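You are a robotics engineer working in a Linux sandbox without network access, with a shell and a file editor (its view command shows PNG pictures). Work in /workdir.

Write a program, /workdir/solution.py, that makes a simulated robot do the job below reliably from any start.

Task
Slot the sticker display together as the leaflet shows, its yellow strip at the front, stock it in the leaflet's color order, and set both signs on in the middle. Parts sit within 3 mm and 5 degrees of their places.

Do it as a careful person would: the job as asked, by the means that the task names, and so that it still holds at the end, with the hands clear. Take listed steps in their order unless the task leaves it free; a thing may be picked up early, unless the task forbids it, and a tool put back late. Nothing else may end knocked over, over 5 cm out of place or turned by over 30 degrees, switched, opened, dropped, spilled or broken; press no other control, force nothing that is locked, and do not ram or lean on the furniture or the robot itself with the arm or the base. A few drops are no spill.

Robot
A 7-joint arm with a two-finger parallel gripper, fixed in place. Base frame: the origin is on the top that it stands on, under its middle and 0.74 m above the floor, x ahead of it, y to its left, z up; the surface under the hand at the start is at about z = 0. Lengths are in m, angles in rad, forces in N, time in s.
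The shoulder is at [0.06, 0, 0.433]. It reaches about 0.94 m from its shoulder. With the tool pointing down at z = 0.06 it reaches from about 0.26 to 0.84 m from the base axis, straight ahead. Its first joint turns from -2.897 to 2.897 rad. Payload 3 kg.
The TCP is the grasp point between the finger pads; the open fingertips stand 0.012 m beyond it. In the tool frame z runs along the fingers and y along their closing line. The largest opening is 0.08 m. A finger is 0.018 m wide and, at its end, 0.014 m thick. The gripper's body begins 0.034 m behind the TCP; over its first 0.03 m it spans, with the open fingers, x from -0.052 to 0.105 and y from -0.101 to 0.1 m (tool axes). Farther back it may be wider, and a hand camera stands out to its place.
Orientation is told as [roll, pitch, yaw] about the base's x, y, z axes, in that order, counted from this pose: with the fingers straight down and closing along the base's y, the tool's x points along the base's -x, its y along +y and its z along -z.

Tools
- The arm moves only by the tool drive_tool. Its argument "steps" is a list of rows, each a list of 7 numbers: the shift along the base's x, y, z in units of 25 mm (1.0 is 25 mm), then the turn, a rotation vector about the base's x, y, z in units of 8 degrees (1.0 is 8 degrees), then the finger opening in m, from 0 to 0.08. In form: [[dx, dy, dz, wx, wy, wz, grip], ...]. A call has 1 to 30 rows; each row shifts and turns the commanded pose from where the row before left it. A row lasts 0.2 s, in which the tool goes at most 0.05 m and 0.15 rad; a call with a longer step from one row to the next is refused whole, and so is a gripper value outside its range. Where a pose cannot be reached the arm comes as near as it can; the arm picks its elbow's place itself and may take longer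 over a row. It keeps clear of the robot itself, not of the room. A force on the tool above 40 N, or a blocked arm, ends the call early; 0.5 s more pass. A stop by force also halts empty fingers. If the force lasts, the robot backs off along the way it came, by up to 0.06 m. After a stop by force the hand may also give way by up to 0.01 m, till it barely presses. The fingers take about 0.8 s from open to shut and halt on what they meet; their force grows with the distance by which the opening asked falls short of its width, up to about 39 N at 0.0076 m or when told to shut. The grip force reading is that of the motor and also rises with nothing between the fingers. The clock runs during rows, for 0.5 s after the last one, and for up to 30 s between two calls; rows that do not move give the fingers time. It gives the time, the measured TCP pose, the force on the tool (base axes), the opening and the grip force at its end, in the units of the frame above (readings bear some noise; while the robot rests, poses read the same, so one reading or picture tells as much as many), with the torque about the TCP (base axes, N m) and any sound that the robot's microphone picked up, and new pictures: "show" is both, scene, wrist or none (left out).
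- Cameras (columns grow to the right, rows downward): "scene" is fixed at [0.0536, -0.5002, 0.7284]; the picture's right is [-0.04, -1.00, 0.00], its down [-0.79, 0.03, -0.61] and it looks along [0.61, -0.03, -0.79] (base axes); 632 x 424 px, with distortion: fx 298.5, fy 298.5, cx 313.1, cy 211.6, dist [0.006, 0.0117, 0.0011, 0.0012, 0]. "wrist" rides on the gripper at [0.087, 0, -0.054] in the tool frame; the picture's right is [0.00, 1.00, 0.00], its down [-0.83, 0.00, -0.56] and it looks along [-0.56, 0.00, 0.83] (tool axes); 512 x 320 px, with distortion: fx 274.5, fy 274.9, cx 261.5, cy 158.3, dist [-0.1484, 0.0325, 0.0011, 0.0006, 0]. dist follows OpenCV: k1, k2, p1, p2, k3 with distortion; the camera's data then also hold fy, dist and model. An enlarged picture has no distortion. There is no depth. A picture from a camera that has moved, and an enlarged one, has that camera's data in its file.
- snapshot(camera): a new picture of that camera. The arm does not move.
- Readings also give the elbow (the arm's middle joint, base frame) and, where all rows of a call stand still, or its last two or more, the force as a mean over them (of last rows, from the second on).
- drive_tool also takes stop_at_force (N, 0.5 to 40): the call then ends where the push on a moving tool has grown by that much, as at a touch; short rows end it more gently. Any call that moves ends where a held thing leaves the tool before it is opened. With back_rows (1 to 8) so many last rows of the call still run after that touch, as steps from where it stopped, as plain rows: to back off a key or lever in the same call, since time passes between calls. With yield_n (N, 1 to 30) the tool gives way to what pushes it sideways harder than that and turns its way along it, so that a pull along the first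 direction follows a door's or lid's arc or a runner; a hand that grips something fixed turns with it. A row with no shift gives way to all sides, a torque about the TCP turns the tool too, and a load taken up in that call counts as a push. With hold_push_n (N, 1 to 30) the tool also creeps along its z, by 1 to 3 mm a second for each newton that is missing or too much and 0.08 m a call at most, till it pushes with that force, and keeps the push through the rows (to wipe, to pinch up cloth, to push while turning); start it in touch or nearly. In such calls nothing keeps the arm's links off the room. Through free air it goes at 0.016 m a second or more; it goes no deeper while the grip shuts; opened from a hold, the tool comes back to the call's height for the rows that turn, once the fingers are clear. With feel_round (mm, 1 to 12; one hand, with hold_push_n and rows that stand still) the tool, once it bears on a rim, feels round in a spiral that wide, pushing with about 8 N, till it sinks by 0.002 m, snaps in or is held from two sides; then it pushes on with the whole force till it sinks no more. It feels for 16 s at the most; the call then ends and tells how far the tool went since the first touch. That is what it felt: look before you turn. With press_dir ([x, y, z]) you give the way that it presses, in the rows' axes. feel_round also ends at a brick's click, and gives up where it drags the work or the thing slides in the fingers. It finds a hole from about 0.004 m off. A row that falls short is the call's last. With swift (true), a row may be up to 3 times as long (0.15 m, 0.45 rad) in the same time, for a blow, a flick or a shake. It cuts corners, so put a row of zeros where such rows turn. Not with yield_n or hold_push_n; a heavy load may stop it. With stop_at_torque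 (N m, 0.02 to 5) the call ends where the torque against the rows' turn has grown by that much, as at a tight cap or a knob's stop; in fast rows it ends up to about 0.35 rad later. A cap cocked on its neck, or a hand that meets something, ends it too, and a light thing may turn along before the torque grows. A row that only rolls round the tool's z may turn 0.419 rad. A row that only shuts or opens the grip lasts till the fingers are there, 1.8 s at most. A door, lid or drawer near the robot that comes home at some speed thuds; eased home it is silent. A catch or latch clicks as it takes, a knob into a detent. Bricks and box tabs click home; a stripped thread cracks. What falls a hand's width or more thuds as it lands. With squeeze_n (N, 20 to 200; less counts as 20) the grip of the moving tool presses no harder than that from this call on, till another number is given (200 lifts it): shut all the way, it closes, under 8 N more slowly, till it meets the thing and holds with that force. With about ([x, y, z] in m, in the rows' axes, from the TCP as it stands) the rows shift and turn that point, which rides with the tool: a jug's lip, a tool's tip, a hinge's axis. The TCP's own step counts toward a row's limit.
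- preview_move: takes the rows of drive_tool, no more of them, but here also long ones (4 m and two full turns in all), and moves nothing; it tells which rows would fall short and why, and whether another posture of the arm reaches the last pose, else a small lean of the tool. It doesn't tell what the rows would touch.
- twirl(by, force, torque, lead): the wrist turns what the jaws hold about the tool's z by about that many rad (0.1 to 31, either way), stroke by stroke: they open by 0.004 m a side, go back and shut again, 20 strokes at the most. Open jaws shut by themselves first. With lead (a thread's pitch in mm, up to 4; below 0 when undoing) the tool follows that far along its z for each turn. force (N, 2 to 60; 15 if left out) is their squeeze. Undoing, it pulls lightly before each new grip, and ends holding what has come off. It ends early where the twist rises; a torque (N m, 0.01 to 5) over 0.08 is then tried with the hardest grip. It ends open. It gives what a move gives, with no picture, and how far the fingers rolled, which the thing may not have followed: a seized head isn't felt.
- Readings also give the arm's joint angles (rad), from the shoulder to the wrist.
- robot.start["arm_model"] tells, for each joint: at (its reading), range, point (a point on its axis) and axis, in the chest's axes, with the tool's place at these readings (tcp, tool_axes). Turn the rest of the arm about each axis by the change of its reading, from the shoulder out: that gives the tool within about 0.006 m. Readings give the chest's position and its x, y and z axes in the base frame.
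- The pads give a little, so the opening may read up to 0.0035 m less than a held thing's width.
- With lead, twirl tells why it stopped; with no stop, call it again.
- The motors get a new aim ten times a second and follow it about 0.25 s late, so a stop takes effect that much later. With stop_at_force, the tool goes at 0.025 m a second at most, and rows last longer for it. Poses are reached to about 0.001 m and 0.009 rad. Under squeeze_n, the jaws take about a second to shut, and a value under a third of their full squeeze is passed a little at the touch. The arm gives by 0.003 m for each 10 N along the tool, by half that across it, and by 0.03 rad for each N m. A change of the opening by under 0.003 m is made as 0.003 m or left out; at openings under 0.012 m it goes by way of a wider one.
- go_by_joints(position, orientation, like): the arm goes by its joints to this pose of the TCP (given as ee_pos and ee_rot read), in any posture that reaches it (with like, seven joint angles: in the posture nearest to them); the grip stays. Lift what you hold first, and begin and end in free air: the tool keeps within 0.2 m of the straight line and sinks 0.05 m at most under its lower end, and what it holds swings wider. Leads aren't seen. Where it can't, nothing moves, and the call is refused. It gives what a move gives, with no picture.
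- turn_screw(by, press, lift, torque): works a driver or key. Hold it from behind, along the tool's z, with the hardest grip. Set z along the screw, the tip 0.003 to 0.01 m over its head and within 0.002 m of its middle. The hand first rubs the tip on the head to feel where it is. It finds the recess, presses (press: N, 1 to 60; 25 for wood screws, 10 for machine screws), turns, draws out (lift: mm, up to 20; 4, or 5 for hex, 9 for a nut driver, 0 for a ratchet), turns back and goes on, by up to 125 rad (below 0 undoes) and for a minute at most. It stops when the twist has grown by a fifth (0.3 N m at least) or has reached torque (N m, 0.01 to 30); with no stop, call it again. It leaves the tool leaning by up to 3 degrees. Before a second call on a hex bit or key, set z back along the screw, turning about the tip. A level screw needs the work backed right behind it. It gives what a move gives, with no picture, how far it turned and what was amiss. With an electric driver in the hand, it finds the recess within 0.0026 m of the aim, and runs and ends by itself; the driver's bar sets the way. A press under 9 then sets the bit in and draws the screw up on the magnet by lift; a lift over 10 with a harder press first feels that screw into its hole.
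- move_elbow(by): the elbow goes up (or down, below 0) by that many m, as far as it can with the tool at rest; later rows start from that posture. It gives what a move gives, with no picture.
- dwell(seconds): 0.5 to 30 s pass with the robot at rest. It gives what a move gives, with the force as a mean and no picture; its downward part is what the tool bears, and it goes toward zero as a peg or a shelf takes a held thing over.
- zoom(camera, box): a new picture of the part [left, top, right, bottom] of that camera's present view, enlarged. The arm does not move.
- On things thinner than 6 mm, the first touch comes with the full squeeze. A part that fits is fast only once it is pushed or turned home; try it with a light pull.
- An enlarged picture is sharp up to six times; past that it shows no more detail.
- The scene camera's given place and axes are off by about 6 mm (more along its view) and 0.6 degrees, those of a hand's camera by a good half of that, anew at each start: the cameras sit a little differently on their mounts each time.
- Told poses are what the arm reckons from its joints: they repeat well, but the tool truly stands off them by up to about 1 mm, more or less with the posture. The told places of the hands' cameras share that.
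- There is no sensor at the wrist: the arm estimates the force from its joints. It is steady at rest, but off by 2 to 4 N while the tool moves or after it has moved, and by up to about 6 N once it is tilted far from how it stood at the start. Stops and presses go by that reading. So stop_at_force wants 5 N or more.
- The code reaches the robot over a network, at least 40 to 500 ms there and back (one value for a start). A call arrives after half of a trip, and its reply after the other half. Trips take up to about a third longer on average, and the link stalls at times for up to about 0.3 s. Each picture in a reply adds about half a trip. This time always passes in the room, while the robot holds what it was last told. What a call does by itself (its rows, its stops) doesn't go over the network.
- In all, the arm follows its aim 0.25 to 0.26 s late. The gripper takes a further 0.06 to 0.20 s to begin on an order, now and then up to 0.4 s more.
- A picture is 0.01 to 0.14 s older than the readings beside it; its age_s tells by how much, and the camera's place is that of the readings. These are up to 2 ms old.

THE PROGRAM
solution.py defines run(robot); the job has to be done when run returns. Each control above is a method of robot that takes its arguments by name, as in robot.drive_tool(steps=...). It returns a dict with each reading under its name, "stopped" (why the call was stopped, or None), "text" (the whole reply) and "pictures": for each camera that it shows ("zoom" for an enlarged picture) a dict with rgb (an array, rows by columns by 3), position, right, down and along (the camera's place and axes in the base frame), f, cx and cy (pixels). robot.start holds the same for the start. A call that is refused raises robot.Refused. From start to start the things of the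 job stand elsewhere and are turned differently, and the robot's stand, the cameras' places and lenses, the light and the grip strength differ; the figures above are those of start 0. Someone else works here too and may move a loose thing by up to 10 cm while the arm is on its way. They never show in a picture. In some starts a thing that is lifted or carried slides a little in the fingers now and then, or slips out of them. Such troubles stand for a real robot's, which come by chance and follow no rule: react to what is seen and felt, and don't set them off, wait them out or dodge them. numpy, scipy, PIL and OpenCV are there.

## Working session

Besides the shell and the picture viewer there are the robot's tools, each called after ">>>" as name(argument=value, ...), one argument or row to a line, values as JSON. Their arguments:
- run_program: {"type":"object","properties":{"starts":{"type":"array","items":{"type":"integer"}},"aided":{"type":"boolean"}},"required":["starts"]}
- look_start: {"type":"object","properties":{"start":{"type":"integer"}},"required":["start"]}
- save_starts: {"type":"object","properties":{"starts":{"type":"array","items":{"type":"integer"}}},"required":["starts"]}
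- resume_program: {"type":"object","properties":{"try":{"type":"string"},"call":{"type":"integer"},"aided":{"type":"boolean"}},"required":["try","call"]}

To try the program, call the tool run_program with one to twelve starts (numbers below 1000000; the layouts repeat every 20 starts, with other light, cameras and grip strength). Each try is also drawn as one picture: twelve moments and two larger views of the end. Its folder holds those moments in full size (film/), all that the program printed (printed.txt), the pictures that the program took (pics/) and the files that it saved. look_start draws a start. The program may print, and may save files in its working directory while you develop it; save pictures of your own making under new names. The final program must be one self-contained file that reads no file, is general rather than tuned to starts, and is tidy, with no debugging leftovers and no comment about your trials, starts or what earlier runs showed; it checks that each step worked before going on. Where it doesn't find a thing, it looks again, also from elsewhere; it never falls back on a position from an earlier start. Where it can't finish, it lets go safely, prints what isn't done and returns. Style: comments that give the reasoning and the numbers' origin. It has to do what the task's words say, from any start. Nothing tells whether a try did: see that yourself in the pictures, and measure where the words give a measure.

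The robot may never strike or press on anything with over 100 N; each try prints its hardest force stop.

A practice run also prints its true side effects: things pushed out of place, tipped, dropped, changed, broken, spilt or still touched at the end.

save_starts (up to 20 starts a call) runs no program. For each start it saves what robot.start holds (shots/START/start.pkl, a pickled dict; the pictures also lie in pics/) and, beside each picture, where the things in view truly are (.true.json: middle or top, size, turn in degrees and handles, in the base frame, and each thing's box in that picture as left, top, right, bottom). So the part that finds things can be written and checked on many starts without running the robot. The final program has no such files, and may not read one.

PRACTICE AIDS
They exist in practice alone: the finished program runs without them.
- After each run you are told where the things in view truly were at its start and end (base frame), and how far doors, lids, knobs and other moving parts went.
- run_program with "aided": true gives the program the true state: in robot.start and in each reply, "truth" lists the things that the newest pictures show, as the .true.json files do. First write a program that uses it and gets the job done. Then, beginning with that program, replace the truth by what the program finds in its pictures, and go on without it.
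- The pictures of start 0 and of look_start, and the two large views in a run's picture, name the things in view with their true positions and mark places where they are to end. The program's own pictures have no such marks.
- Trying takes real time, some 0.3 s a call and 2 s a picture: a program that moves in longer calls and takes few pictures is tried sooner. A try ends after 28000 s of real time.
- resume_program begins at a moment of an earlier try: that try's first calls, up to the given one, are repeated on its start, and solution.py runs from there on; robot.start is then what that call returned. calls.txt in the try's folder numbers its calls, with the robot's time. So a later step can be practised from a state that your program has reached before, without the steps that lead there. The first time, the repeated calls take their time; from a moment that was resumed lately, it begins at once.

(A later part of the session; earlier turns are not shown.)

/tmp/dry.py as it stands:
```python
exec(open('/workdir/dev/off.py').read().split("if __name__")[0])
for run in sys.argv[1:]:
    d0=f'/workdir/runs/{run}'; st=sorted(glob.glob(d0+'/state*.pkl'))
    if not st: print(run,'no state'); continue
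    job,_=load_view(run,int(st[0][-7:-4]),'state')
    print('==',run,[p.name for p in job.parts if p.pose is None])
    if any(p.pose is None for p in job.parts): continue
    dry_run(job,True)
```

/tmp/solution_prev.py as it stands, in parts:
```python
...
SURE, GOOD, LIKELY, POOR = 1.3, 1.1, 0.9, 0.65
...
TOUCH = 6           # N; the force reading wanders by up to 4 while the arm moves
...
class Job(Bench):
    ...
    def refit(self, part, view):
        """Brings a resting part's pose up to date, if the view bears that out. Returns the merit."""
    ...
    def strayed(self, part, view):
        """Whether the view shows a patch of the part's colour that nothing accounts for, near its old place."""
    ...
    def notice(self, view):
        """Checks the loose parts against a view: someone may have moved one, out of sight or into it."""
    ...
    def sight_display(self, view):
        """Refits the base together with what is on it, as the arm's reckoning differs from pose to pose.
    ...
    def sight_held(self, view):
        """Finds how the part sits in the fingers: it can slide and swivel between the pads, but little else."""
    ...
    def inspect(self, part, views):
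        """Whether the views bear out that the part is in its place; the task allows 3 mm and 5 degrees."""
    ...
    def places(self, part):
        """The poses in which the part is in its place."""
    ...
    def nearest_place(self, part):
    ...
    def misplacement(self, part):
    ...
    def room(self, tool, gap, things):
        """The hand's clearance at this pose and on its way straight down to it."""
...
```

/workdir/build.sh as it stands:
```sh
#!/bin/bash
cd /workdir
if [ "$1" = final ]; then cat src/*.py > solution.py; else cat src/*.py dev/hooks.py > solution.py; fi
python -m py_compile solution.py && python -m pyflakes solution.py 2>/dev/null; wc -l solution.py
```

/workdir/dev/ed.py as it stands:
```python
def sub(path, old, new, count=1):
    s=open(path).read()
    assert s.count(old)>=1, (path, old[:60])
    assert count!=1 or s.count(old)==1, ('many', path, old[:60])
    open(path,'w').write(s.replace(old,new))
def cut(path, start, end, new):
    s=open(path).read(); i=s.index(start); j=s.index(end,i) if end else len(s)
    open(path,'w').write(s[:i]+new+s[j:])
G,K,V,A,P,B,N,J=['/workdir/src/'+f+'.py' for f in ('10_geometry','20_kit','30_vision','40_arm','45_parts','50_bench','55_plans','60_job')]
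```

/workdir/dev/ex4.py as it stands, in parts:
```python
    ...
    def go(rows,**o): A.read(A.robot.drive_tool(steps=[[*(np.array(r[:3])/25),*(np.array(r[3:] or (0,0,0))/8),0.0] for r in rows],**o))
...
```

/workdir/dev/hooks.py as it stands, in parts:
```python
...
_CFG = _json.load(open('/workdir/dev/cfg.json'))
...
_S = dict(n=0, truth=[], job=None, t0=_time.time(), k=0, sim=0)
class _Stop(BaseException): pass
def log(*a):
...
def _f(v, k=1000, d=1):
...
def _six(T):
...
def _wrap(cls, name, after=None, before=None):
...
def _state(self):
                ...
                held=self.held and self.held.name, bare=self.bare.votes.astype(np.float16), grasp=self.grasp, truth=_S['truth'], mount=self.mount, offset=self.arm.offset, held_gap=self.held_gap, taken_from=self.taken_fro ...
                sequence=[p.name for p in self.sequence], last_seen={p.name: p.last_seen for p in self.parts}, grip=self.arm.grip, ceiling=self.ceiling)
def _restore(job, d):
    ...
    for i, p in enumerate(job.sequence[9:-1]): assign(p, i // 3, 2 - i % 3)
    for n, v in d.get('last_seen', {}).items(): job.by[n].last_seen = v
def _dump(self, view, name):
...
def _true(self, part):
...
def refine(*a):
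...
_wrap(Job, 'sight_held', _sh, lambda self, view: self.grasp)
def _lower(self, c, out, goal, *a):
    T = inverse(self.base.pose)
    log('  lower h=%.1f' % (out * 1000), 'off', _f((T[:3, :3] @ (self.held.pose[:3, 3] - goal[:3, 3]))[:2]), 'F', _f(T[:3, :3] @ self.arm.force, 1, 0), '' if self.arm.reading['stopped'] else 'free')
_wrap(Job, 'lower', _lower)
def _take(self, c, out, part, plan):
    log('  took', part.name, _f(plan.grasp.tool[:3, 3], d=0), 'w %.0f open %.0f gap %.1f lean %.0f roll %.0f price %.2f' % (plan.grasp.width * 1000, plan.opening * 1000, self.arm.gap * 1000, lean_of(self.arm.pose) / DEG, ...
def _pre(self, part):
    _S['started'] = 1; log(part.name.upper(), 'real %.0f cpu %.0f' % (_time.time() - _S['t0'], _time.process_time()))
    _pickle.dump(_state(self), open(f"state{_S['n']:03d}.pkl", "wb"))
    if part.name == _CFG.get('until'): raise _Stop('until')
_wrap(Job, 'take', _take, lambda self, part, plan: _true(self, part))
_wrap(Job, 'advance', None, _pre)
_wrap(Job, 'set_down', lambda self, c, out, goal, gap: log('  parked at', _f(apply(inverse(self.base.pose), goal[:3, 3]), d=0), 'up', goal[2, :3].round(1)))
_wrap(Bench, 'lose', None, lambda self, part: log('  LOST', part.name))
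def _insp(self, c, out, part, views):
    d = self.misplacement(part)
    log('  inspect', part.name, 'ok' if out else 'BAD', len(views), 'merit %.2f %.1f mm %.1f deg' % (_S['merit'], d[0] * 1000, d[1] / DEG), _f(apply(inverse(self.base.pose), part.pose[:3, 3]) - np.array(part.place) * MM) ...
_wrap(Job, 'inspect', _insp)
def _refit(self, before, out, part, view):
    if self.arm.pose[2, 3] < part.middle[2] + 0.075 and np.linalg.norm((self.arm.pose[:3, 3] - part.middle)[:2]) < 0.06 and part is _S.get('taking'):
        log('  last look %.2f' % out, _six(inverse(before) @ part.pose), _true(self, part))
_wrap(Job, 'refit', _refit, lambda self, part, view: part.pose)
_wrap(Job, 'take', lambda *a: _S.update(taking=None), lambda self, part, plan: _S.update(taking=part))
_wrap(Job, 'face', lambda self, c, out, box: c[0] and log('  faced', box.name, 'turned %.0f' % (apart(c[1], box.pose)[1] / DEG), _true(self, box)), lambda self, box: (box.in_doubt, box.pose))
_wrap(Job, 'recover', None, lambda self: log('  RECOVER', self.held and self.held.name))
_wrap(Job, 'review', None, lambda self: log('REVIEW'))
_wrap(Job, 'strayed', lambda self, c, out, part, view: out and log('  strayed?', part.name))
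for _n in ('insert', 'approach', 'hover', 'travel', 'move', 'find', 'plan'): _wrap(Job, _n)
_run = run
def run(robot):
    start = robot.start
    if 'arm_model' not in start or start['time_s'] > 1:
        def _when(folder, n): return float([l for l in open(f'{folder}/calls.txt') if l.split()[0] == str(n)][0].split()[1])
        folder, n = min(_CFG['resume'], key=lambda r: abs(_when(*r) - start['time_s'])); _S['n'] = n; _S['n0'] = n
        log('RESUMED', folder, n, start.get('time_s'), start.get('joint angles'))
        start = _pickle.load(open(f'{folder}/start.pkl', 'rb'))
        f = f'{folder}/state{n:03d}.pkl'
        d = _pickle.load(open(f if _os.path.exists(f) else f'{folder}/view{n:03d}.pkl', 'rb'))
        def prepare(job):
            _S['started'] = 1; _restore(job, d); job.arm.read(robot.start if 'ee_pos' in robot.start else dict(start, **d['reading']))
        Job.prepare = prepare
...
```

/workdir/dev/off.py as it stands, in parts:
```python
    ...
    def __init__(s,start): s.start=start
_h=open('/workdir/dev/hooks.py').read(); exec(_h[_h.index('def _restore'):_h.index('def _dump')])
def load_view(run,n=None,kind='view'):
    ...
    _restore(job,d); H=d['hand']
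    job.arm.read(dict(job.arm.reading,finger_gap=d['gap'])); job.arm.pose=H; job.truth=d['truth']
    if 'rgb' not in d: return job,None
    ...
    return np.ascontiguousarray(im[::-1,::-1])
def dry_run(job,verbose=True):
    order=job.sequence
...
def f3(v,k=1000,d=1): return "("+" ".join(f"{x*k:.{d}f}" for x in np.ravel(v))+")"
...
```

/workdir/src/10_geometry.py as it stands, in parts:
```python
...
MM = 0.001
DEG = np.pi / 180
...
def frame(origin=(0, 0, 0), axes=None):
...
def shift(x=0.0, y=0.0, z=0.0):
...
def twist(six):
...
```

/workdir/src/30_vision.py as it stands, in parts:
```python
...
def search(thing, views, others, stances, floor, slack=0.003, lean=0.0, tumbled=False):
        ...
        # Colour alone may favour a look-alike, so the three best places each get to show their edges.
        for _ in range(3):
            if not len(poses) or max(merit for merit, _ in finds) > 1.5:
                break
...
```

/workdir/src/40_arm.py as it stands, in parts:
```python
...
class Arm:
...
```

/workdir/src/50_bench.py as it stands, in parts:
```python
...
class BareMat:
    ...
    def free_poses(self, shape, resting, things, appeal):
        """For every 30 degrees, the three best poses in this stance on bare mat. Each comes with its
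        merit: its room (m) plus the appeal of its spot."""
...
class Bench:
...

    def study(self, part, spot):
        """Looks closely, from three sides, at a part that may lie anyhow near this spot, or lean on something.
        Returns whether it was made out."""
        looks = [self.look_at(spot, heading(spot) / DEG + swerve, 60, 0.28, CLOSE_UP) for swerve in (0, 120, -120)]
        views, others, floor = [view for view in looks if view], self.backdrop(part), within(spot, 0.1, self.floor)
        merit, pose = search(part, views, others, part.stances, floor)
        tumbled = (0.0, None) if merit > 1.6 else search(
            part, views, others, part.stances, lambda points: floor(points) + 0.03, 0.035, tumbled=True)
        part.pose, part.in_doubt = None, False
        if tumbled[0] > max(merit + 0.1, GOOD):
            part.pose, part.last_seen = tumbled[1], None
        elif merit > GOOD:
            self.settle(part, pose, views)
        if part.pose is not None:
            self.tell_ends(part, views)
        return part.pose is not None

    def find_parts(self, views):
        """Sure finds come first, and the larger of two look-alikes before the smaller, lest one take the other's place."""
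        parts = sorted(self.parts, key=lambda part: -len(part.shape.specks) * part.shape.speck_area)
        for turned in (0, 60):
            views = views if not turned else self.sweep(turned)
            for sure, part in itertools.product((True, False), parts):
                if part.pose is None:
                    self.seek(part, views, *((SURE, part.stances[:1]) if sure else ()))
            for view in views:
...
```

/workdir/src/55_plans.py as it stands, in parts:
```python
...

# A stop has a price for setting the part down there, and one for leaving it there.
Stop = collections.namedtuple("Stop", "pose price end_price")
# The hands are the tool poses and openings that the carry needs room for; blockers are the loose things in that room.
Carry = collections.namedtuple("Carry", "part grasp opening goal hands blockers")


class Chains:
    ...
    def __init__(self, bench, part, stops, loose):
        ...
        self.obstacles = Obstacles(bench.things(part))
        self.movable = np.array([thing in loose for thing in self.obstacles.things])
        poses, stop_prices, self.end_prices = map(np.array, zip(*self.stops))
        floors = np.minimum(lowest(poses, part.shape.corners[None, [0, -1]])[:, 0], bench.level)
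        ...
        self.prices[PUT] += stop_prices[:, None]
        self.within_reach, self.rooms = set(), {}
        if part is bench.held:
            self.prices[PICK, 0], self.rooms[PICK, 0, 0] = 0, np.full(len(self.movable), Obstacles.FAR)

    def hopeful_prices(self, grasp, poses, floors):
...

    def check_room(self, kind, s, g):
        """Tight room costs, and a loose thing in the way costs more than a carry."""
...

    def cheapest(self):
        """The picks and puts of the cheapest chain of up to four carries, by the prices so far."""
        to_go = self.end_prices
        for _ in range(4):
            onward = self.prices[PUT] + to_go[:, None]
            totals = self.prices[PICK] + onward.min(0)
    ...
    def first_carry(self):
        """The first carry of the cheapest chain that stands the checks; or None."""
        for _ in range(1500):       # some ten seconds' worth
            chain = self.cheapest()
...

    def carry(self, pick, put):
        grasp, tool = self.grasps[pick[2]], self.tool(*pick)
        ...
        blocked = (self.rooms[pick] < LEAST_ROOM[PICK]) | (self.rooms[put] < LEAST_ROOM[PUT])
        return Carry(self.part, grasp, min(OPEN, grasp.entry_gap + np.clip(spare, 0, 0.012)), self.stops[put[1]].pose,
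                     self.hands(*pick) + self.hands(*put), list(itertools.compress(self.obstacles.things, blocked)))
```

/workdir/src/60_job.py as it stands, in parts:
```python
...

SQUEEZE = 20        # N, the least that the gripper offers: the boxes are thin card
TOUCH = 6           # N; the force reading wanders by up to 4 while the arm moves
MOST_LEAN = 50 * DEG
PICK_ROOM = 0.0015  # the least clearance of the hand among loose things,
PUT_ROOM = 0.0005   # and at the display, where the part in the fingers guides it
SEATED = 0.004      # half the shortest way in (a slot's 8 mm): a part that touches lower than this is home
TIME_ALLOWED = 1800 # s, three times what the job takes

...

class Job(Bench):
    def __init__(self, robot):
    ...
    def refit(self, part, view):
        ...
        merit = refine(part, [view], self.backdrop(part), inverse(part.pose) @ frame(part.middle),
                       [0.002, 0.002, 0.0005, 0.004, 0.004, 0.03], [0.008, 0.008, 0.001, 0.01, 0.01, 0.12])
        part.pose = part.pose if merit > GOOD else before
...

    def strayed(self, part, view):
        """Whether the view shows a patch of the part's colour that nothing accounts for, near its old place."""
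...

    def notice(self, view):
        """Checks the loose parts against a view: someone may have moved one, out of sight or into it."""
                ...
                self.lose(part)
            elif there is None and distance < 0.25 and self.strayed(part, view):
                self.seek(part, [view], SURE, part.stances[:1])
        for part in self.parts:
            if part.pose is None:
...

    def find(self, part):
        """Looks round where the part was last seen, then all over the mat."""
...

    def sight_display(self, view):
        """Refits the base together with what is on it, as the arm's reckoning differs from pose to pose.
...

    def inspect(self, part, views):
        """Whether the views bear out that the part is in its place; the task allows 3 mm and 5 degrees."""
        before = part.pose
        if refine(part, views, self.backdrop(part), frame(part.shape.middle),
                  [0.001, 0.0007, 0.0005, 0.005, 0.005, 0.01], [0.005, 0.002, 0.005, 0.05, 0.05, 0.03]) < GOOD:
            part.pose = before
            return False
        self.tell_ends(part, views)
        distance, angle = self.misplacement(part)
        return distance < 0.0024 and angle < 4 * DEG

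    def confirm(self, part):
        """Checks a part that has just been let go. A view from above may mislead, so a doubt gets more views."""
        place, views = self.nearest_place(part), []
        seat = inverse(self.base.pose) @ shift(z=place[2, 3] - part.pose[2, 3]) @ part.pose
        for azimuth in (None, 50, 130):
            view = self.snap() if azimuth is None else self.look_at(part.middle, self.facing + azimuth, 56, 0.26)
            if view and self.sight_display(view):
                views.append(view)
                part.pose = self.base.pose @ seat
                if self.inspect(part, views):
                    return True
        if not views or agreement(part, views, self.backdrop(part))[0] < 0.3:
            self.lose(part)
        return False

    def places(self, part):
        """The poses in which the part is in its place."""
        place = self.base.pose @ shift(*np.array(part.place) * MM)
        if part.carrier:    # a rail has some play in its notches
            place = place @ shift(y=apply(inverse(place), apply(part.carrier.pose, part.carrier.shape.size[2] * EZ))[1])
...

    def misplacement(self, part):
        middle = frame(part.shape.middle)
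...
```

```bash
cd /workdir && python - <<'E'
exec(open('dev/ed.py').read())
sub(N,'''# A stop has a price for setting the part down there, and one for leaving it there.
Stop = collections.namedtuple("Stop", "pose price end_price")
# The hands are the tool poses and openings that the carry needs room for; blockers are the loose things in that room.
Carry = collections.namedtuple("Carry", "part grasp opening goal hands blockers")
''','''# A stop has a price for setting the part down there, and one for leaving it there. Home is its place in the display.
Stop = collections.namedtuple("Stop", "pose price end_price home", defaults=[False])
# The hands are the tool poses and openings that the carry needs room for; blockers are the loose things in that room.
Carry = collections.namedtuple("Carry", "part grasp opening stop price hands blockers")
''')
sub(N,'poses, stop_prices, self.end_prices = map','poses, stop_prices, self.end_prices, _ = map')
sub(N,'''self.stops[put[1]].pose,
                     self.hands(*pick) + self.hands(*put), list''','''self.stops[put[1]],
                     self.prices[pick] + self.prices[put], self.hands(*pick) + self.hands(*put),
                     list''')
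cut(J,'SQUEEZE = 20','class Job','''TOUCH = 6           # N; the force reading wanders by up to 4 while the arm moves
SEATED = 0.004      # half the shortest way in (a slot's 8 mm): a part that touches lower than this is home
TIME_ALLOWED = 2100 # s, three times what the job takes


''')
sub(J,'''[0.002, 0.002, 0.0005, 0.004, 0.004, 0.03], [0.008, 0.008, 0.001, 0.01, 0.01, 0.12])''','''[0.002, 0.002, 0, 0, 0, 0.03], [0.008, 0.008, 0, 0, 0, 0.12])''')
cut(J,'    def strayed(','    def notice(','')
sub(J,'''            elif there is None and distance < 0.25 and self.strayed(part, view):
                self.seek(part, [view], SURE, part.stances[:1])
''','''            elif there is None and distance < 0.25:
                if (np.linalg.norm(self.stray_colour(part, [view]) - part.middle, axis=1) < 0.13).sum() > 100:
                    self.seek(part, [view], SURE, part.stances[:1])
''')
cut(J,'    def find(self, part):','    def sight_display(','''    def make_out(self, part, views):
        """Whether these views show the part for sure, or else a close look at the largest patch of its colour does."""
        if self.seek(part, views, SURE):
            return True
        spots = self.stray_colour(part, views)
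        if len(spots) < 10:
            return False
        spots = spots[::1 + len(spots) // 200]
        company = np.linalg.norm(spots[:, None] - spots, axis=2) < 0.04
        return self.study(part, spots[company[company.sum(1).argmax()]].mean(0))

    def find(self, part):
        """Looks round where the part was last seen, then all over the mat."""
        for azimuth in (0, 120, 240) if part.last_seen is not None else ():
            view = self.look_at(part.last_seen, heading(part.last_seen) / DEG + azimuth, 75, 0.38)
            if view and self.make_out(part, [view]):
                return
        part.last_seen = None
        if not any(self.make_out(part, self.sweep(turned)) for turned in (0, 60)):
            raise Trouble(f"the {part.name} was not found")

''')
cut(J,'    def inspect(self','    def places(','''    def inspect(self, part, views):
        """Whether the views bear out that the part is in its place."""
        before = part.pose
        if refine(part, views, self.backdrop(part), frame(part.shape.middle),
                  [0.001, 0.0007, 0.0005, 0.005, 0.005, 0.01], [0.005, 0.002, 0.005, 0.05, 0.05, 0.03]) < GOOD:
            part.pose = before
            return False
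        self.tell_ends(part, views)
        return self.sits_right(part)

    def confirm(self, part, went_well):
        """Checks a part that has just been let go. The view from above may mislead,
        so it is enough only for a part that went straight in."""
        place, views = self.nearest_place(part), []
        seat = inverse(self.base.pose) @ shift(z=place[2, 3] - part.pose[2, 3]) @ part.pose
        for azimuth in (None, 50, 130):
            view = self.snap() if azimuth is None else self.look_at(part.middle, self.facing + azimuth, 56, 0.26)
            if view and self.sight_display(view):
                views.append(view)
                part.pose = self.base.pose @ seat
                if (went_well or azimuth) and self.inspect(part, views):
                    return True
        part.in_doubt = True
        return False

''')
sub(J,"        if part.carrier:    # a rail","        if part.carrier and part.carrier.placed:    # a rail")
cut(J,'    def misplacement(','def run(robot)','''    def sits_right(self, part):
        """The task allows 3 mm and 5 degrees; a fifth of that is kept for the error of the measure."""
        middle = frame(part.shape.middle)
        distance, angle = apart(self.nearest_place(part) @ middle, part.pose @ middle)
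        return distance < 0.0024 and angle < 4 * DEG

    # ---- choosing what to do

    def parking(self, part, needed):
        """Stops on bare mat. If the part has to make room for some hands, it may stay at those that do so."""
        def appeal(spots):
            """Easy reach, a short way, room for the hand beside the display, and not by the table's edge in front of it."""
            on_base = apply(inverse(self.base.pose), spots)
            cost = (np.maximum(0, abs(np.linalg.norm(spots, axis=1) - 0.56) - 0.1)
                    + 0.2 * np.linalg.norm(spots - part.middle, axis=1)
                    + np.maximum(0, 0.21 - np.linalg.norm(on_base, axis=1)) + 2 * np.maximum(0, -0.07 - on_base[:, 1]))
            if needed:
                nearest = np.min([np.linalg.norm((spots - tool[:3, 3])[:, :2], axis=1) for tool, _ in needed], axis=0)
                cost += 2.5 * np.maximum(0, 0.17 - nearest)
            return -0.2 * cost

        def makes_room(pose):
            points = apply(pose, part.shape.skin[::8])
            return all(distances_to_blocks(apply(inverse(tool), points), hand_blocks(gap)).min() > 0.015 for tool, gap in needed)

        return [Stop(pose, 0.4 - 10 * merit, CARRY_PRICE * (k > 0) if needed is not None and makes_room(pose) else np.inf)
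                for k, resting in enumerate(part.rests)
                for pose, merit in self.bare.free_poses(part.shape, resting, self.things(part), appeal)]

    def plan(self, part, needed=None, pinned=()):
        """The next carry toward getting the part to its place, or only out of the way of some needed hands.
        It may be that of a neighbour that has to make room first. None if there is no way."""
        stops = [Stop(place, 0, 0, True) for place in self.places(part)] if needed is None else []
        carry = stops and Chains(self, part, stops, []).first_carry()
        if carry and carry.price < 2 * CARRY_PRICE:     # no longer chain can be cheaper
            return carry
        stops, pinned = stops + self.parking(part, needed), [*pinned, part]
        while stops:
            loose = [other for other in self.parts if not (other.placed or other in pinned or self.held or len(pinned) > 3)]
            carry = Chains(self, part, stops, loose).first_carry()
            if not carry or not carry.blockers:
                return carry
            if first := self.plan(carry.blockers[0], (needed or []) + carry.hands, pinned):
                return first
            pinned.append(carry.blockers[0])
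        return None

    # ---- taking and putting

    def make_sure_of(self, part):
        if part.pose is not None and part.in_doubt:
            spot = part.middle
            if not self.study(part, spot):
                part.last_seen = spot
        if part.pose is None:
            self.find(part)
        if part.in_doubt and not self.study(part, part.middle):
            raise Trouble(f"the {part.name} could not be made out")

    def approach(self, wanted):
        """Looks from above the grasp till the plan stands, and returns its first carry.
        None if the part turns out to be in its place."""
        self.unwind()
        for attempt in range(7):
            for part in self.parts:
                # What has gone from sight may now stand in the hand's way.
                if part is wanted or part.pose is None and part.last_seen is not None:
                    self.make_sure_of(part)
            if self.sits_right(wanted):
                return None
            carry = self.plan(wanted)
            if carry is None:
                wanted.in_doubt = True
                raise Trouble(f"there is no way to grip the {wanted.name}")
            if carry.part.in_doubt:
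                self.make_sure_of(carry.part)
                continue
            over = self.aloft(carry.grasp.over(carry.part.pose, 0.02))
            distance, angle = apart(self.arm.pose, over)
            self.arm.grip = carry.opening
            if attempt and distance < 0.03 and angle < 0.3:
                return carry
            self.travel(over)
            self.notice(self.snap())
        raise Trouble(f"the {wanted.name} does not keep still")

    def close_in(self, part, grasp):
        """Comes down till the fingertips are just over the part, and looks once more."""
        near = grasp.over(part.pose, 0.02)
        self.move(self.column(near, (self.arm.pose - near)[2, 3])[::-1] + [near], pace=0.03)
        view = self.snap()
        if agreement(part, [view], self.backdrop(part))[1] > 0.4 and self.refit(part, view) < POOR:
            part.in_doubt = True
        distance, angle = apart(near, grasp.over(part.pose, 0.02))
        if part.in_doubt or distance > 0.004 or angle > 4 * DEG:
            raise Trouble("it is not where it was seen")

    def take(self, part, grasp):
        """Grips the part and lifts it."""
        arm, tool = self.arm, grasp.over(part.pose)
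        try:
            self.move([grasp.over(part.pose, 0.015), tool], pace=0.005, stop_at_force=2 * TOUCH)
            arm.set_grip(0.0, squeeze_n=200 if part.firm else 20)       # no limit, or the least that the gripper offers
            if not max(grasp.width - 0.0045, 0.0006) < arm.gap < grasp.width + 0.002:
                raise Trouble(f"the fingers closed to {arm.gap / MM:.0f} mm")
        except Trouble:
            self.mishaps.append(tool)
            part.in_doubt = True
            raise
        # The pads centre the part and square it; the rest of the hand's error stays in the grasp.
        self.grasp = grasp.tool @ twist(untwist(inverse(tool) @ arm.pose) * [1, 0, 1, 0, 1, 0])
        self.held, self.held_gap, self.taken_from = part, arm.gap, part.pose
        self.move(self.column(arm.pose, 0.02), pace=0.008)
        # What stands by itself is better put back than carried with half the pads off it.
        if not (part.holder or part.carrier):
            self.sight_held(self.snap())
            if apart(self.grasp, grasp.tool)[0] > 0.007:
                self.set_down(self.taken_from, grasp.gap)
                raise Trouble("it slid in the fingers")

    def hover(self, pose):
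        """Holds the part at this pose, and looks at it and at what is below."""
        arm, over = self.arm, pose @ self.grasp
        if np.linalg.norm((arm.pose - over)[:2, 3]) < 0.01 and apart(arm.pose, over)[1] < 0.2:
            self.move([shift(z=max(0, (over - arm.pose)[2, 3])) @ arm.commanded, over], pace=0.01)
        else:
            self.travel(over)
        view = self.snap()
        if self.sight_held(view) < POOR:
            raise Trouble("it is not seen in the fingers")
        return view

    def beside(self, goal, offsets):
        """The goal, moved by these frames about its own origin and along the display's axes."""
        site = frame(goal[:3, 3], self.base.pose[:3, :3])
        return site @ offsets @ inverse(site) @ goal

    def lower(self, goal, way, aside=(0, 0, 0), landed_at=None):
        """Brings the held part down a way, so many mm aside, till it touches. If it has landed on something, it is
        lifted off that first. Returns how far it is above the goal."""
        lift, top = ([], np.inf) if landed_at is None else ([shift(z=0.002) @ self.arm.commanded], landed_at / MM + 2)
        path = self.beside(goal, shift(*np.multiply(aside, MM)) @ way.frames(top)) @ self.grasp
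        self.arm.follow([*lift, *path], pace=0.005, stop_at_force=TOUCH)
        self.check_hold()
        return (self.held.pose - goal)[2, 3]

    def insert(self, part, goal):
        """The tightest fits leave 0.4 mm a side, and the arm's aim has steps of 1 mm. So a part that lands on a rim
        is tried a little to one side; after a round of that, it is looked at anew. Returns whether it went straight in."""
        seat, way = inverse(self.base.pose) @ goal, part.way
        nudges = [sign * nudge for nudge in way.nudges for sign in (1, -1)]
        for attempt in range(3):
            view = self.hover(self.beside(self.base.pose @ seat, shift(z=0.012) @ way.frames()[0]))
            if not self.sight_display(view):
                continue
            goal, aside = self.nearest_place(part), np.zeros(3)
            height = self.lower(goal, way)
            went_well = abs(height) < 0.0015 and not attempt
            # A stop where there is no rim may be the force reading's own doing.
            tries = [aside] * int(min(abs(height / MM - rim) for rim in way.rims) > 2.5) + nudges
            while height > SEATED and tries:
                before, nudge = height, tries.pop(0)
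                height = self.lower(goal, way, aside + nudge, height)
                if height < before - 0.003:     # past one rim, on to the next
                    aside, tries = aside + nudge, list(nudges)
            if height <= SEATED:
                return went_well
        self.mishaps.append(self.base.pose @ seat @ self.grasp)
        raise Trouble(f"the {part.name} does not go in")

    def set_down(self, goal, gap):
        """Lowers the held part to a pose on the floor. It settles there, however it sat in the fingers."""
        part = self.held
        self.lower(goal, STRAIGHT_DOWN)
        self.let_go(gap)
        part.pose = goal

    def let_go(self, gap):
        self.held = None
        self.arm.set_grip(gap)
        self.move(self.column(self.arm.commanded, 0.06), pace=0.015)

    def advance(self, wanted):
        """One carry toward getting this part into its place."""
        carry = self.approach(wanted)
        if carry is None:
            wanted.placed = True
            return
        part, grasp, goal = carry.part, carry.grasp, carry.stop.pose
        self.close_in(part, grasp)
        self.take(part, grasp)
        if carry.stop.home:
            went_well = self.insert(part, goal)
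            self.let_go(grasp.gap)
            part.placed = self.confirm(part, went_well)
        else:
            self.notice(self.hover(shift(z=0.03) @ goal))
            self.set_down(goal, grasp.gap)

    def recover(self):
        """After a step that failed: leaves the hand empty and in free air."""
        arm = self.arm
        if not self.held:
            arm.set_grip(max(arm.grip, arm.gap + 0.008, 0.0122))
        arm.follow(self.column(arm.commanded, (self.aloft(arm.pose) - arm.pose)[2, 3]), pace=0.015)
        self.check_hold()
        if self.held:
            carry = self.plan(self.held, needed=[])
            goal = carry.stop.pose if carry else self.taken_from
            self.travel(shift(z=0.03) @ goal @ self.grasp)
            self.set_down(goal, max(self.held_gap + 0.01, 0.0122))

    def see_to(self, part):
        """Tries till the part is in its place, or six tries have gone wrong."""
        reason, setbacks = "it does not sit right", 0
        for _ in range(14):
            if part.placed or setbacks == 6:
                break
            if self.arm.reading["time_s"] > TIME_ALLOWED:
                reason = "the time is up"
                break
            try:
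                if self.held:
                    self.recover()
                self.advance(part)
            except Trouble as trouble:
                reason, setbacks = str(trouble), setbacks + 1
                with contextlib.suppress(Trouble):
                    self.recover()
        if not part.placed:
            print(f"The {part.name} is given up for now: {reason}.")

    def review(self):
        """Looks the whole display over from two sides. A part in doubt gets views of its own."""
        views = [self.look_at(self.around(0, 0, 0.05), self.facing + azimuth, 56, 0.3) for azimuth in (55, 125)]
        views = [view for view in views if view and self.sight_display(view)]
        for part in self.parts:
            if part.placed and views and agreement(part, views, self.backdrop(part))[1] > 0.4:
                before = part.pose
                if self.inspect(part, views) or self.confirm(part, False):
                    continue
                if part in self.structure:      # the rest pins it by now
                    part.pose = before
                    print(f"The {part.name} may be out of its place.")
                else:
                    part.placed = False

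    def prepare(self):
        """Finds everything, and lists the parts in the order of the leaflet's steps."""
        views = self.survey()
        self.find_parts(views)
        order = self.read_leaflet()
        self.sequence[9:-1] = [assign(self.stock[order[row, column]], row, column) for row in range(3) for column in (2, 1, 0)]

    def assemble(self):
        for part in self.sequence:
            self.see_to(part)
            if part in self.structure and not part.placed:      # all that follows rests on it
                return
        self.review()
        for part in self.sequence:
            self.see_to(part)

    def withdraw(self):
        with contextlib.suppress(Trouble):
            self.recover()
            self.travel(self.aloft(self.arm.pose, 0.1))


''')
cut(B,'    def study(self','    def find_parts','''    def study(self, part, spot):
        """Looks closely, from three sides, at a part that may lie anyhow near this spot, or lean on something.
        Returns whether it was made out."""
        looks = [self.look_at(spot, heading(spot) / DEG + swerve, 60, 0.28, CLOSE_UP) for swerve in (0, 120, -120)]
        return self.judge(part, spot, [view for view in looks if view])

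    def judge(self, part, spot, views):
        """Plain resting is the likeliest, so any other pose has to fit the views clearly better."""
        others, floor = self.backdrop(part), within(spot, 0.1, self.floor)
        resting, pose = search(part, views, others, part.stances, floor)
        finds = [(GOOD, None)]
        if part.pose is not None and views:
            finds.append((refine(part, views, others, frame(part.shape.middle), [0.002] * 3 + [0.02] * 3, [0.005] * 3 + [0.1] * 3),
                          part.pose))
        if max(resting, finds[-1][0]) < 1.6:
            finds.append(search(part, views, others, part.stances, lambda points: floor(points) + 0.03, 0.035, tumbled=True))
        merit, part.pose = max(finds, key=lambda find: find[0])
        if resting > max(merit - 0.1, GOOD):
            self.settle(part, pose, views)
        if part.pose is not None:
            self.tell_ends(part, views)
        part.in_doubt, part.last_seen = False, part.last_seen if part.pose is None else None
        return part.pose is not None

''')
E
cat > /tmp/edh.py <<'E'
exec(open('/workdir/dev/ed.py').read())
H='/workdir/dev/hooks.py'
sub(H,"sequence=[p.name for p in self.sequence],","sequence=[p.name for p in self.sequence], doubt=[p.name for p in self.parts if p.in_doubt], mishaps=self.mishaps, aim=self.arm.aim,")
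sub(H,"    for n, v in d.get('last_seen'","    for n in d.get('doubt', []): job.by[n].in_doubt = True\n    job.mishaps = list(d.get('mishaps', []))\n    for n, v in d.get('last_seen'")
cut(H,"def _lower(","_run = run",'''def _lower(self, c, out, goal, *a):
    T = inverse(self.base.pose); r = self.arm.reading
    log('  lower h=%.1f' % (out * 1000), 'off', _f((T[:3, :3] @ (self.held.pose[:3, 3] - goal[:3, 3]))[:2]), 'F', _f(T[:3, :3] @ r['contact_force'], 1, 0), '' if r['stopped'] else 'free', 'LIMIT' if 'limit' in str(r['stopped']) else '')
_wrap(Job, 'lower', _lower)
def _take(self, c, out, part, grasp):
    log('  took', part.name, _f(grasp.tool[:3, 3], d=0), 'w %.0f open %.0f gap %.1f lean %.0f roll %.0f price %.2f' % (grasp.width * 1000, _S['carry'].opening * 1000, self.arm.gap * 1000, lean_of(self.arm.pose) / DEG, grasp.roll / DEG, _S['carry'].price), 'r %.2f' % np.linalg.norm(self.arm.pose[:2, 3]), c)
def _pre(self, part):
    _S['started'] = 1; log(part.name.upper(), 'real %.0f cpu %.0f j3 %.1f' % (_time.time() - _S['t0'], _time.process_time(), self.arm.reading['joint angles'][2]))
    _pickle.dump(_state(self), open(f"state{_S['n']:03d}.pkl", "wb"))
    if part.name == _CFG.get('until'): raise _Stop('until')
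_wrap(Job, 'take', _take, lambda self, part, plan: _true(self, part))
_wrap(Job, 'advance', None, _pre)
_wrap(Job, 'approach', lambda self, c, out, w: (_S.update(carry=out), out is None and log('  already in place')))
_wrap(Job, 'set_down', lambda self, c, out, goal, gap: log('  parked at', _f(apply(inverse(self.base.pose), goal[:3, 3]), d=0), 'up', goal[2, :3].round(1)))
_wrap(Bench, 'lose', None, lambda self, part: log('  LOST', part.name))
_wrap(Arm, 'unwind', lambda self, c, out: log('  unwound', c, self.reading['joint angles']), lambda self: self.reading['joint angles'])
def _insp(self, c, out, part, views):
    m = frame(part.shape.middle); d = apart(self.nearest_place(part) @ m, part.pose @ m)
    log('  inspect', part.name, 'ok' if out else 'BAD', len(views), 'merit %.2f %.1f mm %.1f deg' % (_S['merit'], d[0] * 1000, d[1] / DEG), _f(apply(inverse(self.base.pose), part.pose[:3, 3]) - np.array(part.place) * MM), _true(self, part))
_wrap(Job, 'inspect', _insp)
def _refit(self, before, out, part, view):
    if part is _S.get('taking'):
        log('  last look %.2f' % out, _six(inverse(before) @ part.pose), _true(self, part))
_wrap(Job, 'refit', _refit, lambda self, part, view: part.pose)
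_wrap(Job, 'close_in', lambda *a: _S.update(taking=None), lambda self, part, plan: _S.update(taking=part))
_search = search
def search(*a, **k):
    out = _search(*a, **k); _S.setdefault('finds', []).append(round(float(out[0]), 2)); return out
_wrap(Bench, 'judge', lambda self, c, out, part, *a: log('  STUDIED', part.name, out, _S['finds'], 'own %.2f' % _S['merit'], out and ('at ' + _f(apply(inverse(self.base.pose), part.middle), d=0) + ' up %s' % part.pose[2, :3].round(2)), _true(self, part)), lambda self, *a: _S.update(finds=[], merit=0))
_wrap(Job, 'recover', None, lambda self: (_S.update(taking=None), log('  RECOVER', self.held and self.held.name)))
_wrap(Job, 'review', None, lambda self: log('REVIEW'))
_wrap(Job, 'plan', lambda self, c, out, part, *a, **k: (_time.process_time() - c > 2 or not out) and log('  plan', part.name, 'cpu %.1f' % (_time.process_time() - c), out and out.part.name), lambda *a, **k: _time.process_time())
for _n in ('insert', 'hover', 'travel', 'move', 'find', 'make_sure_of'): _wrap(Job, _n)
# drops on purpose: cfg "drops": {part name or "box": share of the carry}
_travel = Job.travel
def _dropping(self, goal):
    want = _CFG.get('drops', {}); key = self.held and next((k for k in want if k in self.held.name and _S.setdefault('dropped', []).count(k) < want[k] and self.held.name not in _S['dropped']), None)
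    if key:
        _S['dropped'] += list({key, self.held.name}); path = self.route(goal); rng = np.random.default_rng(_S['n'])
        k = int(len(path) * rng.uniform(0.15, 0.9)); self.arm.follow(path[:k + 1], pace=0.03); g = self.arm.grip
        self.arm.grip = self.arm.gap + 0.004; self.arm.follow(path[k + 1:k + 3] or path[-1:], pace=0.03); self.arm.set_grip(g)
        log('  DROPPED ON PURPOSE', self.held.name, 'from %.0f mm' % ((self.underside(self.arm.pose) - self.level) * 1000)); self.check_hold()
    _travel(self, goal)
Job.travel = _dropping
''')
sub(H,"job.arm.read(robot.start if 'ee_pos' in robot.start else dict(start, **d['reading']))","job.arm.read(robot.start if 'ee_pos' in robot.start else dict(start, **d['reading'])); job.arm.aim = job.arm.told")
O='/workdir/dev/off.py'
cut(O,'def dry_run','def f3','''def dry_run(job,verbose=True,only=None):
    for w in job.sequence if only is None else [job.by[only]]:
        for k in range(7):
            if w.placed: break
            t=time.time(); c=job.plan(w)
            if not c:
                print('   FAIL',w.name,'r %.2f'%np.linalg.norm(w.middle[:2]),f3(apply(inverse(job.base.pose),w.middle),d=0),'t %.1f'%(time.time()-t)); w.pose=job.places(w)[0]; w.placed=True; break
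            part,last,goal=c.part,c.stop.home,c.stop.pose
            l=lean_of(c.grasp.over(part.pose))/DEG
            if verbose or not last or c.price>4.5 or time.time()-t>2: print('  ',w.name,'|',part.name if part is not w else '','' if last else 'PARK '+f3(apply(inverse(job.base.pose),goal[:3,3]),d=0)+str(goal[2,:3].round(1)),f3(c.grasp.tool[:3,3],d=0),'w %.0f'%(c.grasp.width*1000),'lean %.0f %.0f'%(l,lean_of(goal@c.grasp.tool)/DEG),'roll %.0f'%(c.grasp.roll/DEG),'price %.2f open %.0f t %.1f'%(c.price-3,c.opening*1000,time.time()-t))
            part.pose=goal; part.placed=last
        else: print('   LOOP',w.name)
''')
sub(O,"job.arm.pose=H;","job.arm.pose=job.arm.aim=H;")
E
python /tmp/edh.py && ./build.sh && sed -i 's/dry_run(job,True)/dry_run(job,os.environ.get("V"))/' /tmp/dry.py && V=1 python /tmp/dry.py 019_start62
```

```text
2288 solution.py
== 019_start62 []
   low step |   (0 0 21) w 24 lean 0 0 roll 0 price 0.21 open 35 t 0.4
   high step |   (-30 0 47) w 24 lean 20 20 roll 0 price 1.36 open 36 t 0.5
   left side | purple box PARK (218 37 -18)[0. 0. 1.] (18 0 60) w 17 lean 0 0 roll 0 price 1.09 open 24 t 1.1
   left side |   (22 0 76) w 6 lean 0 0 roll 0 price 0.09 open 18 t 0.0
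   right side |   (22 0 76) w 6 lean 0 0 roll 0 price 0.07 open 24 t 0.0
   front rail |   (12 0 24) w 5 lean 0 0 roll 0 price 1.09 open 12 t 0.7
   middle rail |   (-12 0 24) w 5 lean 0 0 roll 0 price 1.09 open 12 t 0.5
   rear rail |   (12 0 24) w 5 lean 0 0 roll 0 price 0.82 open 12 t 0.3
   back panel |   (-12 0 42) w 5 lean 0 0 roll 0 price 0.07 open 24 t 0.1
   small sign |  PARK (168 -23 -18)[0. 0. 1.] (0 0 35) w 3 lean 0 0 roll 0 price 1.52 open 16 t 3.7
   small sign |   (0 0 35) w 36 lean 0 0 roll 0 price 0.84 open 45 t 0.3
   yellow box |   (0 0 60) w 46 lean 0 0 roll 0 price 0.43 open 64 t 0.4
   orange box |   (0 0 63) w 17 lean 0 0 roll 0 price 0.69 open 35 t 0.5
   red box |   (0 0 63) w 17 lean 0 0 roll 0 price 0.68 open 35 t 0.6
   blue box |   (0 0 60) w 17 lean 0 0 roll 0 price 0.50 open 35 t 0.4
   teal box |   (0 0 63) w 17 lean 15 15 roll 0 price 1.63 open 35 t 0.4
   green box |   (0 0 60) w 17 lean 0 0 roll 0 price 0.50 open 32 t 0.4
   brown box |   (0 0 60) w 46 lean 15 15 roll 0 price 0.95 open 64 t 0.4
   pink box |   (18 0 60) w 17 lean 0 0 roll 0 price 1.35 open 24 t 0.6
   purple box |   (0 0 60) w 17 lean 0 0 roll 0 price 0.40 open 30 t 0.3
   header sign |   (0 0 76) w 3 lean 0 0 roll 0 price 0.11 open 24 t 0.1
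```

```bash
cd /workdir && (python /tmp/dry.py 019_start{61,64,66,67,68,70} > /tmp/d1.txt 2>&1 & python /tmp/dry.py 019_start{71,73,74,75,77} > /tmp/d2.txt 2>&1; wait; cat /tmp/d1.txt /tmp/d2.txt | cut -c1-150)
```

```text
== 019_start61 []
   FAIL small sign r 0.55 (27 140 -3) t 0.0
   yellow box |   (0 0 60) w 46 lean 30 30 roll 0 price 1.89 open 63 t 0.5
   teal box |  PARK (228 37 -18)[0. 0. 1.] (0 0 60) w 17 lean 30 30 roll 0 price 1.48 open 33 t 2.3
   green box |   (0 0 63) w 17 lean 15 15 roll 0 price 1.53 open 35 t 0.4
== 019_start64 []
   small sign | header sign PARK (268 38 -18)[0. 0. 1.] (0 0 76) w 3 lean 0 0 roll 0 price 0.31 open 24 t 0.7
   small sign |   (0 0 35) w 36 lean 20 20 roll 0 price 1.95 open 42 t 0.3
   red box | green box PARK (178 88 -18)[0. 0. 1.] (0 0 60) w 17 lean 0 0 roll 0 price 0.19 open 35 t 3.0
   red box |  PARK (208 -72 -18)[0. 0. 1.] (-18 0 60) w 17 lean 30 30 roll 0 price 1.58 open 31 t 2.0
== 019_start66 []
   left side | orange box PARK (188 47 -18)[0. 0. 1.] (-18 0 60) w 17 lean 0 0 roll 0 price 0.37 open 33 t 0.9
   small sign | header sign PARK (288 47 -18)[0. 0. 1.] (0 0 76) w 3 lean 0 0 roll 0 price 0.47 open 22 t 0.8
   red box |  PARK (168 57 -18)[0. 0. 1.] (0 0 60) w 46 lean 0 0 roll 0 price 0.22 open 59 t 3.7
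   teal box |   (-22 0 63) w 17 lean 15 15 roll 0 price 1.77 open 35 t 0.4
== 019_start67 []
   small sign |  PARK (-183 107 -19)[0. 0. 1.] (0 0 35) w 3 lean 0 0 roll 0 price 0.95 open 16 t 1.2
   orange box |  PARK (225 55 4)[-1.  0.  0.] (-18 0 5) w 17 lean 30 30 roll 0 price 2.67 open 35 t 13.2
   orange box | header sign PARK (-133 -63 -19)[0. 0. 1.] (0 0 76) w 3 lean 0 0 roll 0 price 0.54 open 24 t 9.0
   orange box |  PARK (317 97 -19)[0. 0. 1.] (0 0 60) w 17 lean 45 45 roll 0 price 1.98 open 33 t 6.0
   teal box |  PARK (177 27 -19)[0. 0. 1.] (-18 0 60) w 17 lean 30 30 roll 0 price 1.52 open 35 t 2.5
== 019_start68 []
   small sign |  PARK (166 -33 -18)[0. 0. 1.] (0 0 35) w 3 lean 0 0 roll 0 price 1.44 open 12 t 1.5
   teal box |   (0 0 63) w 17 lean 15 15 roll 0 price 1.53 open 35 t 0.4
== 019_start70 []
   small sign | header sign PARK (247 87 -18)[0. 0. 1.] (0 0 76) w 3 lean 0 0 roll 0 price 0.16 open 24 t 0.7
   teal box |  PARK (145 150 -10)[0. 1. 0.] (0 10 32) w 46 lean 15 15 roll 0 price 1.79 open 64 t 7.1
   teal box | header sign PARK (-123 -83 -18)[0. 0. 1.] (0 0 76) w 3 lean 0 0 roll 0 price 0.57 open 24 t 4.0
   teal box |  PARK (177 107 -18)[0. 0. 1.] (0 10 60) w 46 lean 45 45 roll 0 price 2.82 open 64 t 1.9
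   green box |  PARK (187 97 -18)[0. 0. 1.] (0 0 60) w 46 lean 0 0 roll 0 price 0.18 open 64 t 2.1
   pink box |  PARK (207 67 -18)[0. 0. 1.] (0 0 60) w 46 lean 15 15 roll 0 price 0.75 open 64 t 1.8
== 019_start71 []
   small sign | header sign PARK (258 67 -18)[0. 0. 1.] (20 0 76) w 3 lean 0 0 roll 0 price 0.77 open 24 t 0.8
   red box | purple box PARK (158 147 -18)[0. 0. 1.] (0 0 60) w 17 lean 0 0 roll 0 price 0.36 open 35 t 15.9
   red box | header sign PARK (-182 67 -18)[0. 0. 1.] (0 0 76) w 3 lean 0 0 roll 0 price 0.58 open 24 t 12.6
   red box |  PARK (287 85 -9)[0. 1. 0.] (0 10 32) w 46 lean 30 30 roll 0 price 2.69 open 64 t 5.1
   red box |  PARK (195 -45 -9)[0. 1. 0.] (0 10 60) w 46 lean 0 0 roll 0 price 1.40 open 64 t 3.7
   red box |  PARK (308 87 -18)[0. 0. 1.] (0 10 60) w 46 lean 45 45 roll 0 price 2.86 open 60 t 2.8
   green box |  PARK (228 67 -18)[0. 0. 1.] (0 0 60) w 46 lean 15 15 roll 0 price 0.93 open 64 t 2.8
== 019_start73 []
   purple box |  PARK (190 -75 -9)[0. 1. 0.] (0 10 32) w 46 lean 15 15 roll 0 price 1.76 open 64 t 2.5
   purple box |  PARK (223 7 -18)[0. 0. 1.] (0 10 60) w 46 lean 45 45 roll 0 price 2.65 open 64 t 1.3
== 019_start74 []
   high step |   (-45 0 48) w 24 lean 30 30 roll 0 price 2.37 open 33 t 0.6
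   red box |  PARK (318 48 -18)[0. 0. 1.] (18 0 60) w 17 lean 30 30 roll 0 price 2.36 open 24 t 3.2
   teal box |  PARK (178 48 -18)[0. 0. 1.] (0 0 60) w 17 lean 30 30 roll 0 price 1.53 open 35 t 2.7
== 019_start75 []
   high step |   (0 0 45) w 24 lean 20 0 roll -20 price 3.51 open 46 t 1.5
   red box |  PARK (198 8 -17)[0. 0. 1.] (0 0 60) w 46 lean 0 0 roll 0 price 0.64 open 64 t 3.5
   teal box |  PARK (208 -2 -17)[0. 0. 1.] (0 0 60) w 46 lean 0 0 roll 0 price 0.56 open 56 t 2.3
== 019_start77 []
   high step |   (0 0 45) w 24 lean 12 0 roll -12 price 2.92 open 39 t 0.8
   small sign |  PARK (-152 -63 -18)[0. 0. 1.] (0 0 35) w 3 lean 0 0 roll 0 price 0.75 open 18 t 1.0
   brown box |   (0 0 63) w 46 lean 45 45 roll 0 price 2.26 open 64 t 0.2
   pink box |   (-22 0 63) w 17 lean 15 15 roll 0 price 2.27 open 23 t 0.8
```

```bash
cd /workdir && python - <<'E'
exec(open('dev/ed.py').read())
sub(N,'''        self.movable = np.array([thing in loose for thing in self.obstacles.things])
''','''        # A loose thing in the way costs more than a carry, the more so if it can't be stood up again after a fall.
        self.tolls = np.array([CARRY_PRICE * (1.5 if len(thing.rests) > 1 else 3) if thing in loose else np.inf
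                               for thing in self.obstacles.things])
''')
sub(N,'''        self.within_reach, self.rooms = set(), {}
        if part is bench.held:
            self.prices[PICK, 0], self.rooms[PICK, 0, 0] = 0, np.full(len(self.movable), Obstacles.FAR)
''','''        self.within_reach, self.checks, self.rooms = set(), {}, {}
        if part is bench.held:
            self.prices[PICK, 0], self.rooms[PICK, 0, 0] = 0, np.full(len(self.tolls), Obstacles.FAR)
''')
cut(N,'    def check_room','    def cheapest','''    def check(self, kind, s, g):
        """Raises a price to the true one. It pauses at each rise, as the link may then be of no more interest."""
        if (kind, s) not in self.within_reach:
            self.check_reach(kind, s)
        hands, rooms = self.hands(kind, s, g), np.full(len(self.tolls), Obstacles.FAR)
        if np.isinf(self.prices[kind, s, g]) or self.bench.headroom(*hands[0]) < LEAST_ROOM[PUT]:
            self.prices[kind, s, g] = np.inf
            yield True
        for tool, gap in hands:
            clear = rooms >= LEAST_ROOM[kind]
            rooms = np.minimum(rooms, self.obstacles.distances(tool, hand_blocks(gap)))
            if toll := self.tolls[clear & (rooms < LEAST_ROOM[kind])].sum():
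                self.prices[kind, s, g] += toll
                yield True
        self.prices[kind, s, g] += max(0, (1, 0.5)[kind] - rooms[rooms >= LEAST_ROOM[kind]].min() / 0.008)   # tight room costs
        self.rooms[kind, s, g] = rooms

''')
cut(N,'        for _ in range(1500):','    def carry(','''        for _ in range(4000):       # some twenty seconds' worth
            chain = self.cheapest()
            unchecked = [link for link in chain if link not in self.rooms]
            if not unchecked:
                return self.carry(*chain[:2]) if chain else None
            for link in unchecked:
                if next(self.checks.setdefault(link, self.check(*link)), False):
                    break
        return None

''')
sub(J,'''                    + 0.2 * np.linalg.norm(spots - part.middle, axis=1)
''','')
sub(J,'"""Easy reach, a short way, room','"""Easy reach, room')
sub(J,'''        return [Stop(pose, 0.4 - 10 * merit, CARRY_PRICE * (k > 0) if needed is not None and makes_room(pose) else np.inf)
''','''        return [Stop(pose, 0.4 - 10 * merit + 0.5 * apart(pose, part.pose)[0],
                     CARRY_PRICE * (k > 0) if needed is not None and makes_room(pose) else np.inf)
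''')
sub(B,'the three best poses','the four best poses')
sub(B,'''            for _ in range(3):
                if np.isfinite(merit.max''','''            for _ in range(4):
                if np.isfinite(merit.max''')
O='/workdir/dev/off.py'
sub(O,"            part.pose=goal; part.placed=last","            if not part.carrier and not part.holder:\n                cells=np.argwhere(np.isfinite(job.bare.votes)); job.bare.votes[tuple(cells[np.linalg.norm(job.bare.points(cells)-part.middle*[1,1,0],axis=1)<0.045].T)]=1\n            part.pose=goal; part.placed=last")
E
(python /tmp/dry.py 019_start{64,66,67} > /tmp/d1.txt 2>&1 & python /tmp/dry.py 019_start{70,71,73} > /tmp/d2.txt 2>&1; wait; cat /tmp/d1.txt /tmp/d2.txt | cut -c1-150)
```

```text
== 019_start64 []
   small sign | header sign PARK (268 38 -18)[0. 0. 1.] (0 0 76) w 3 lean 0 0 roll 0 price 0.32 open 24 t 0.6
   small sign |   (0 0 35) w 36 lean 20 20 roll 0 price 1.95 open 42 t 0.2
   red box | green box PARK (168 88 -18)[0. 0. 1.] (0 0 60) w 17 lean 0 0 roll 0 price 0.21 open 35 t 2.7
   red box |  PARK (258 -52 -18)[0. 0. 1.] (-18 0 60) w 17 lean 30 30 roll 0 price 1.53 open 31 t 1.5
== 019_start66 []
   left side | orange box PARK (188 47 -18)[0. 0. 1.] (-18 0 60) w 17 lean 0 0 roll 0 price 0.40 open 33 t 0.8
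   small sign | header sign PARK (288 77 -18)[0. 0. 1.] (0 0 76) w 3 lean 0 0 roll 0 price 0.47 open 22 t 0.6
   teal box |   (-22 0 63) w 17 lean 15 15 roll 0 price 1.77 open 35 t 0.5
== 019_start67 []
   small sign |  PARK (-183 107 -19)[0. 0. 1.] (0 0 35) w 3 lean 0 0 roll 0 price 0.97 open 16 t 1.5
   orange box |  PARK (228 -45 4)[-1.  0.  0.] (-18 0 5) w 17 lean 30 30 roll 0 price 1.87 open 35 t 12.4
   orange box |  PARK (-151 -22 4)[-1.  0.  0.] (-18 0 32) w 17 lean 0 0 roll 0 price 0.66 open 32 t 11.2
   orange box |  PARK (-183 107 -19)[0. 0. 1.] (0 0 60) w 17 lean 45 45 roll 0 price 2.10 open 32 t 8.6
   teal box |  PARK (177 27 -19)[0. 0. 1.] (-18 0 60) w 17 lean 30 30 roll 0 price 1.55 open 35 t 2.6
== 019_start70 []
   small sign | header sign PARK (237 77 -18)[0. 0. 1.] (0 0 76) w 3 lean 0 0 roll 0 price 0.16 open 24 t 0.6
   teal box |  PARK (187 -55 -10)[0. 1. 0.] (0 10 32) w 46 lean 15 15 roll 0 price 1.87 open 64 t 5.6
   teal box |  PARK (295 104 -10)[0. 1. 0.] (0 10 32) w 46 lean 15 15 roll 0 price 1.85 open 64 t 5.4
   teal box |  PARK (267 7 -18)[0. 0. 1.] (0 10 60) w 46 lean 45 45 roll 0 price 2.76 open 64 t 2.4
   green box |  PARK (187 27 -18)[0. 0. 1.] (0 0 60) w 46 lean 0 0 roll 0 price 0.28 open 64 t 2.9
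   pink box |  PARK (197 17 -18)[0. 0. 1.] (0 0 60) w 46 lean 15 15 roll 0 price 0.82 open 64 t 1.9
== 019_start71 []
   small sign | header sign PARK (258 67 -18)[0. 0. 1.] (20 0 76) w 3 lean 0 0 roll 0 price 0.78 open 24 t 0.8
   red box | purple box PARK (158 147 -18)[0. 0. 1.] (0 0 60) w 17 lean 0 0 roll 0 price 0.37 open 35 t 5.0
   red box | header sign PARK (258 47 -18)[0. 0. 1.] (0 0 76) w 3 lean 0 0 roll 0 price 0.38 open 24 t 4.0
   red box |  PARK (-220 150 -9)[0. 1. 0.] (0 10 32) w 46 lean 30 30 roll 0 price 2.86 open 64 t 3.1
   red box |  PARK (-252 117 -18)[0. 0. 1.] (0 10 60) w 46 lean 45 45 roll 0 price 2.97 open 60 t 1.9
   green box |  PARK (188 27 -18)[0. 0. 1.] (0 0 60) w 46 lean 15 15 roll 0 price 0.97 open 64 t 3.6
== 019_start73 []
   purple box |  PARK (172 -21 -9)[0. 1. 0.] (0 10 32) w 46 lean 15 15 roll 0 price 1.71 open 64 t 2.8
   purple box |  PARK (213 77 -18)[0. 0. 1.] (0 10 60) w 46 lean 45 45 roll 0 price 2.69 open 64 t 2.2
```

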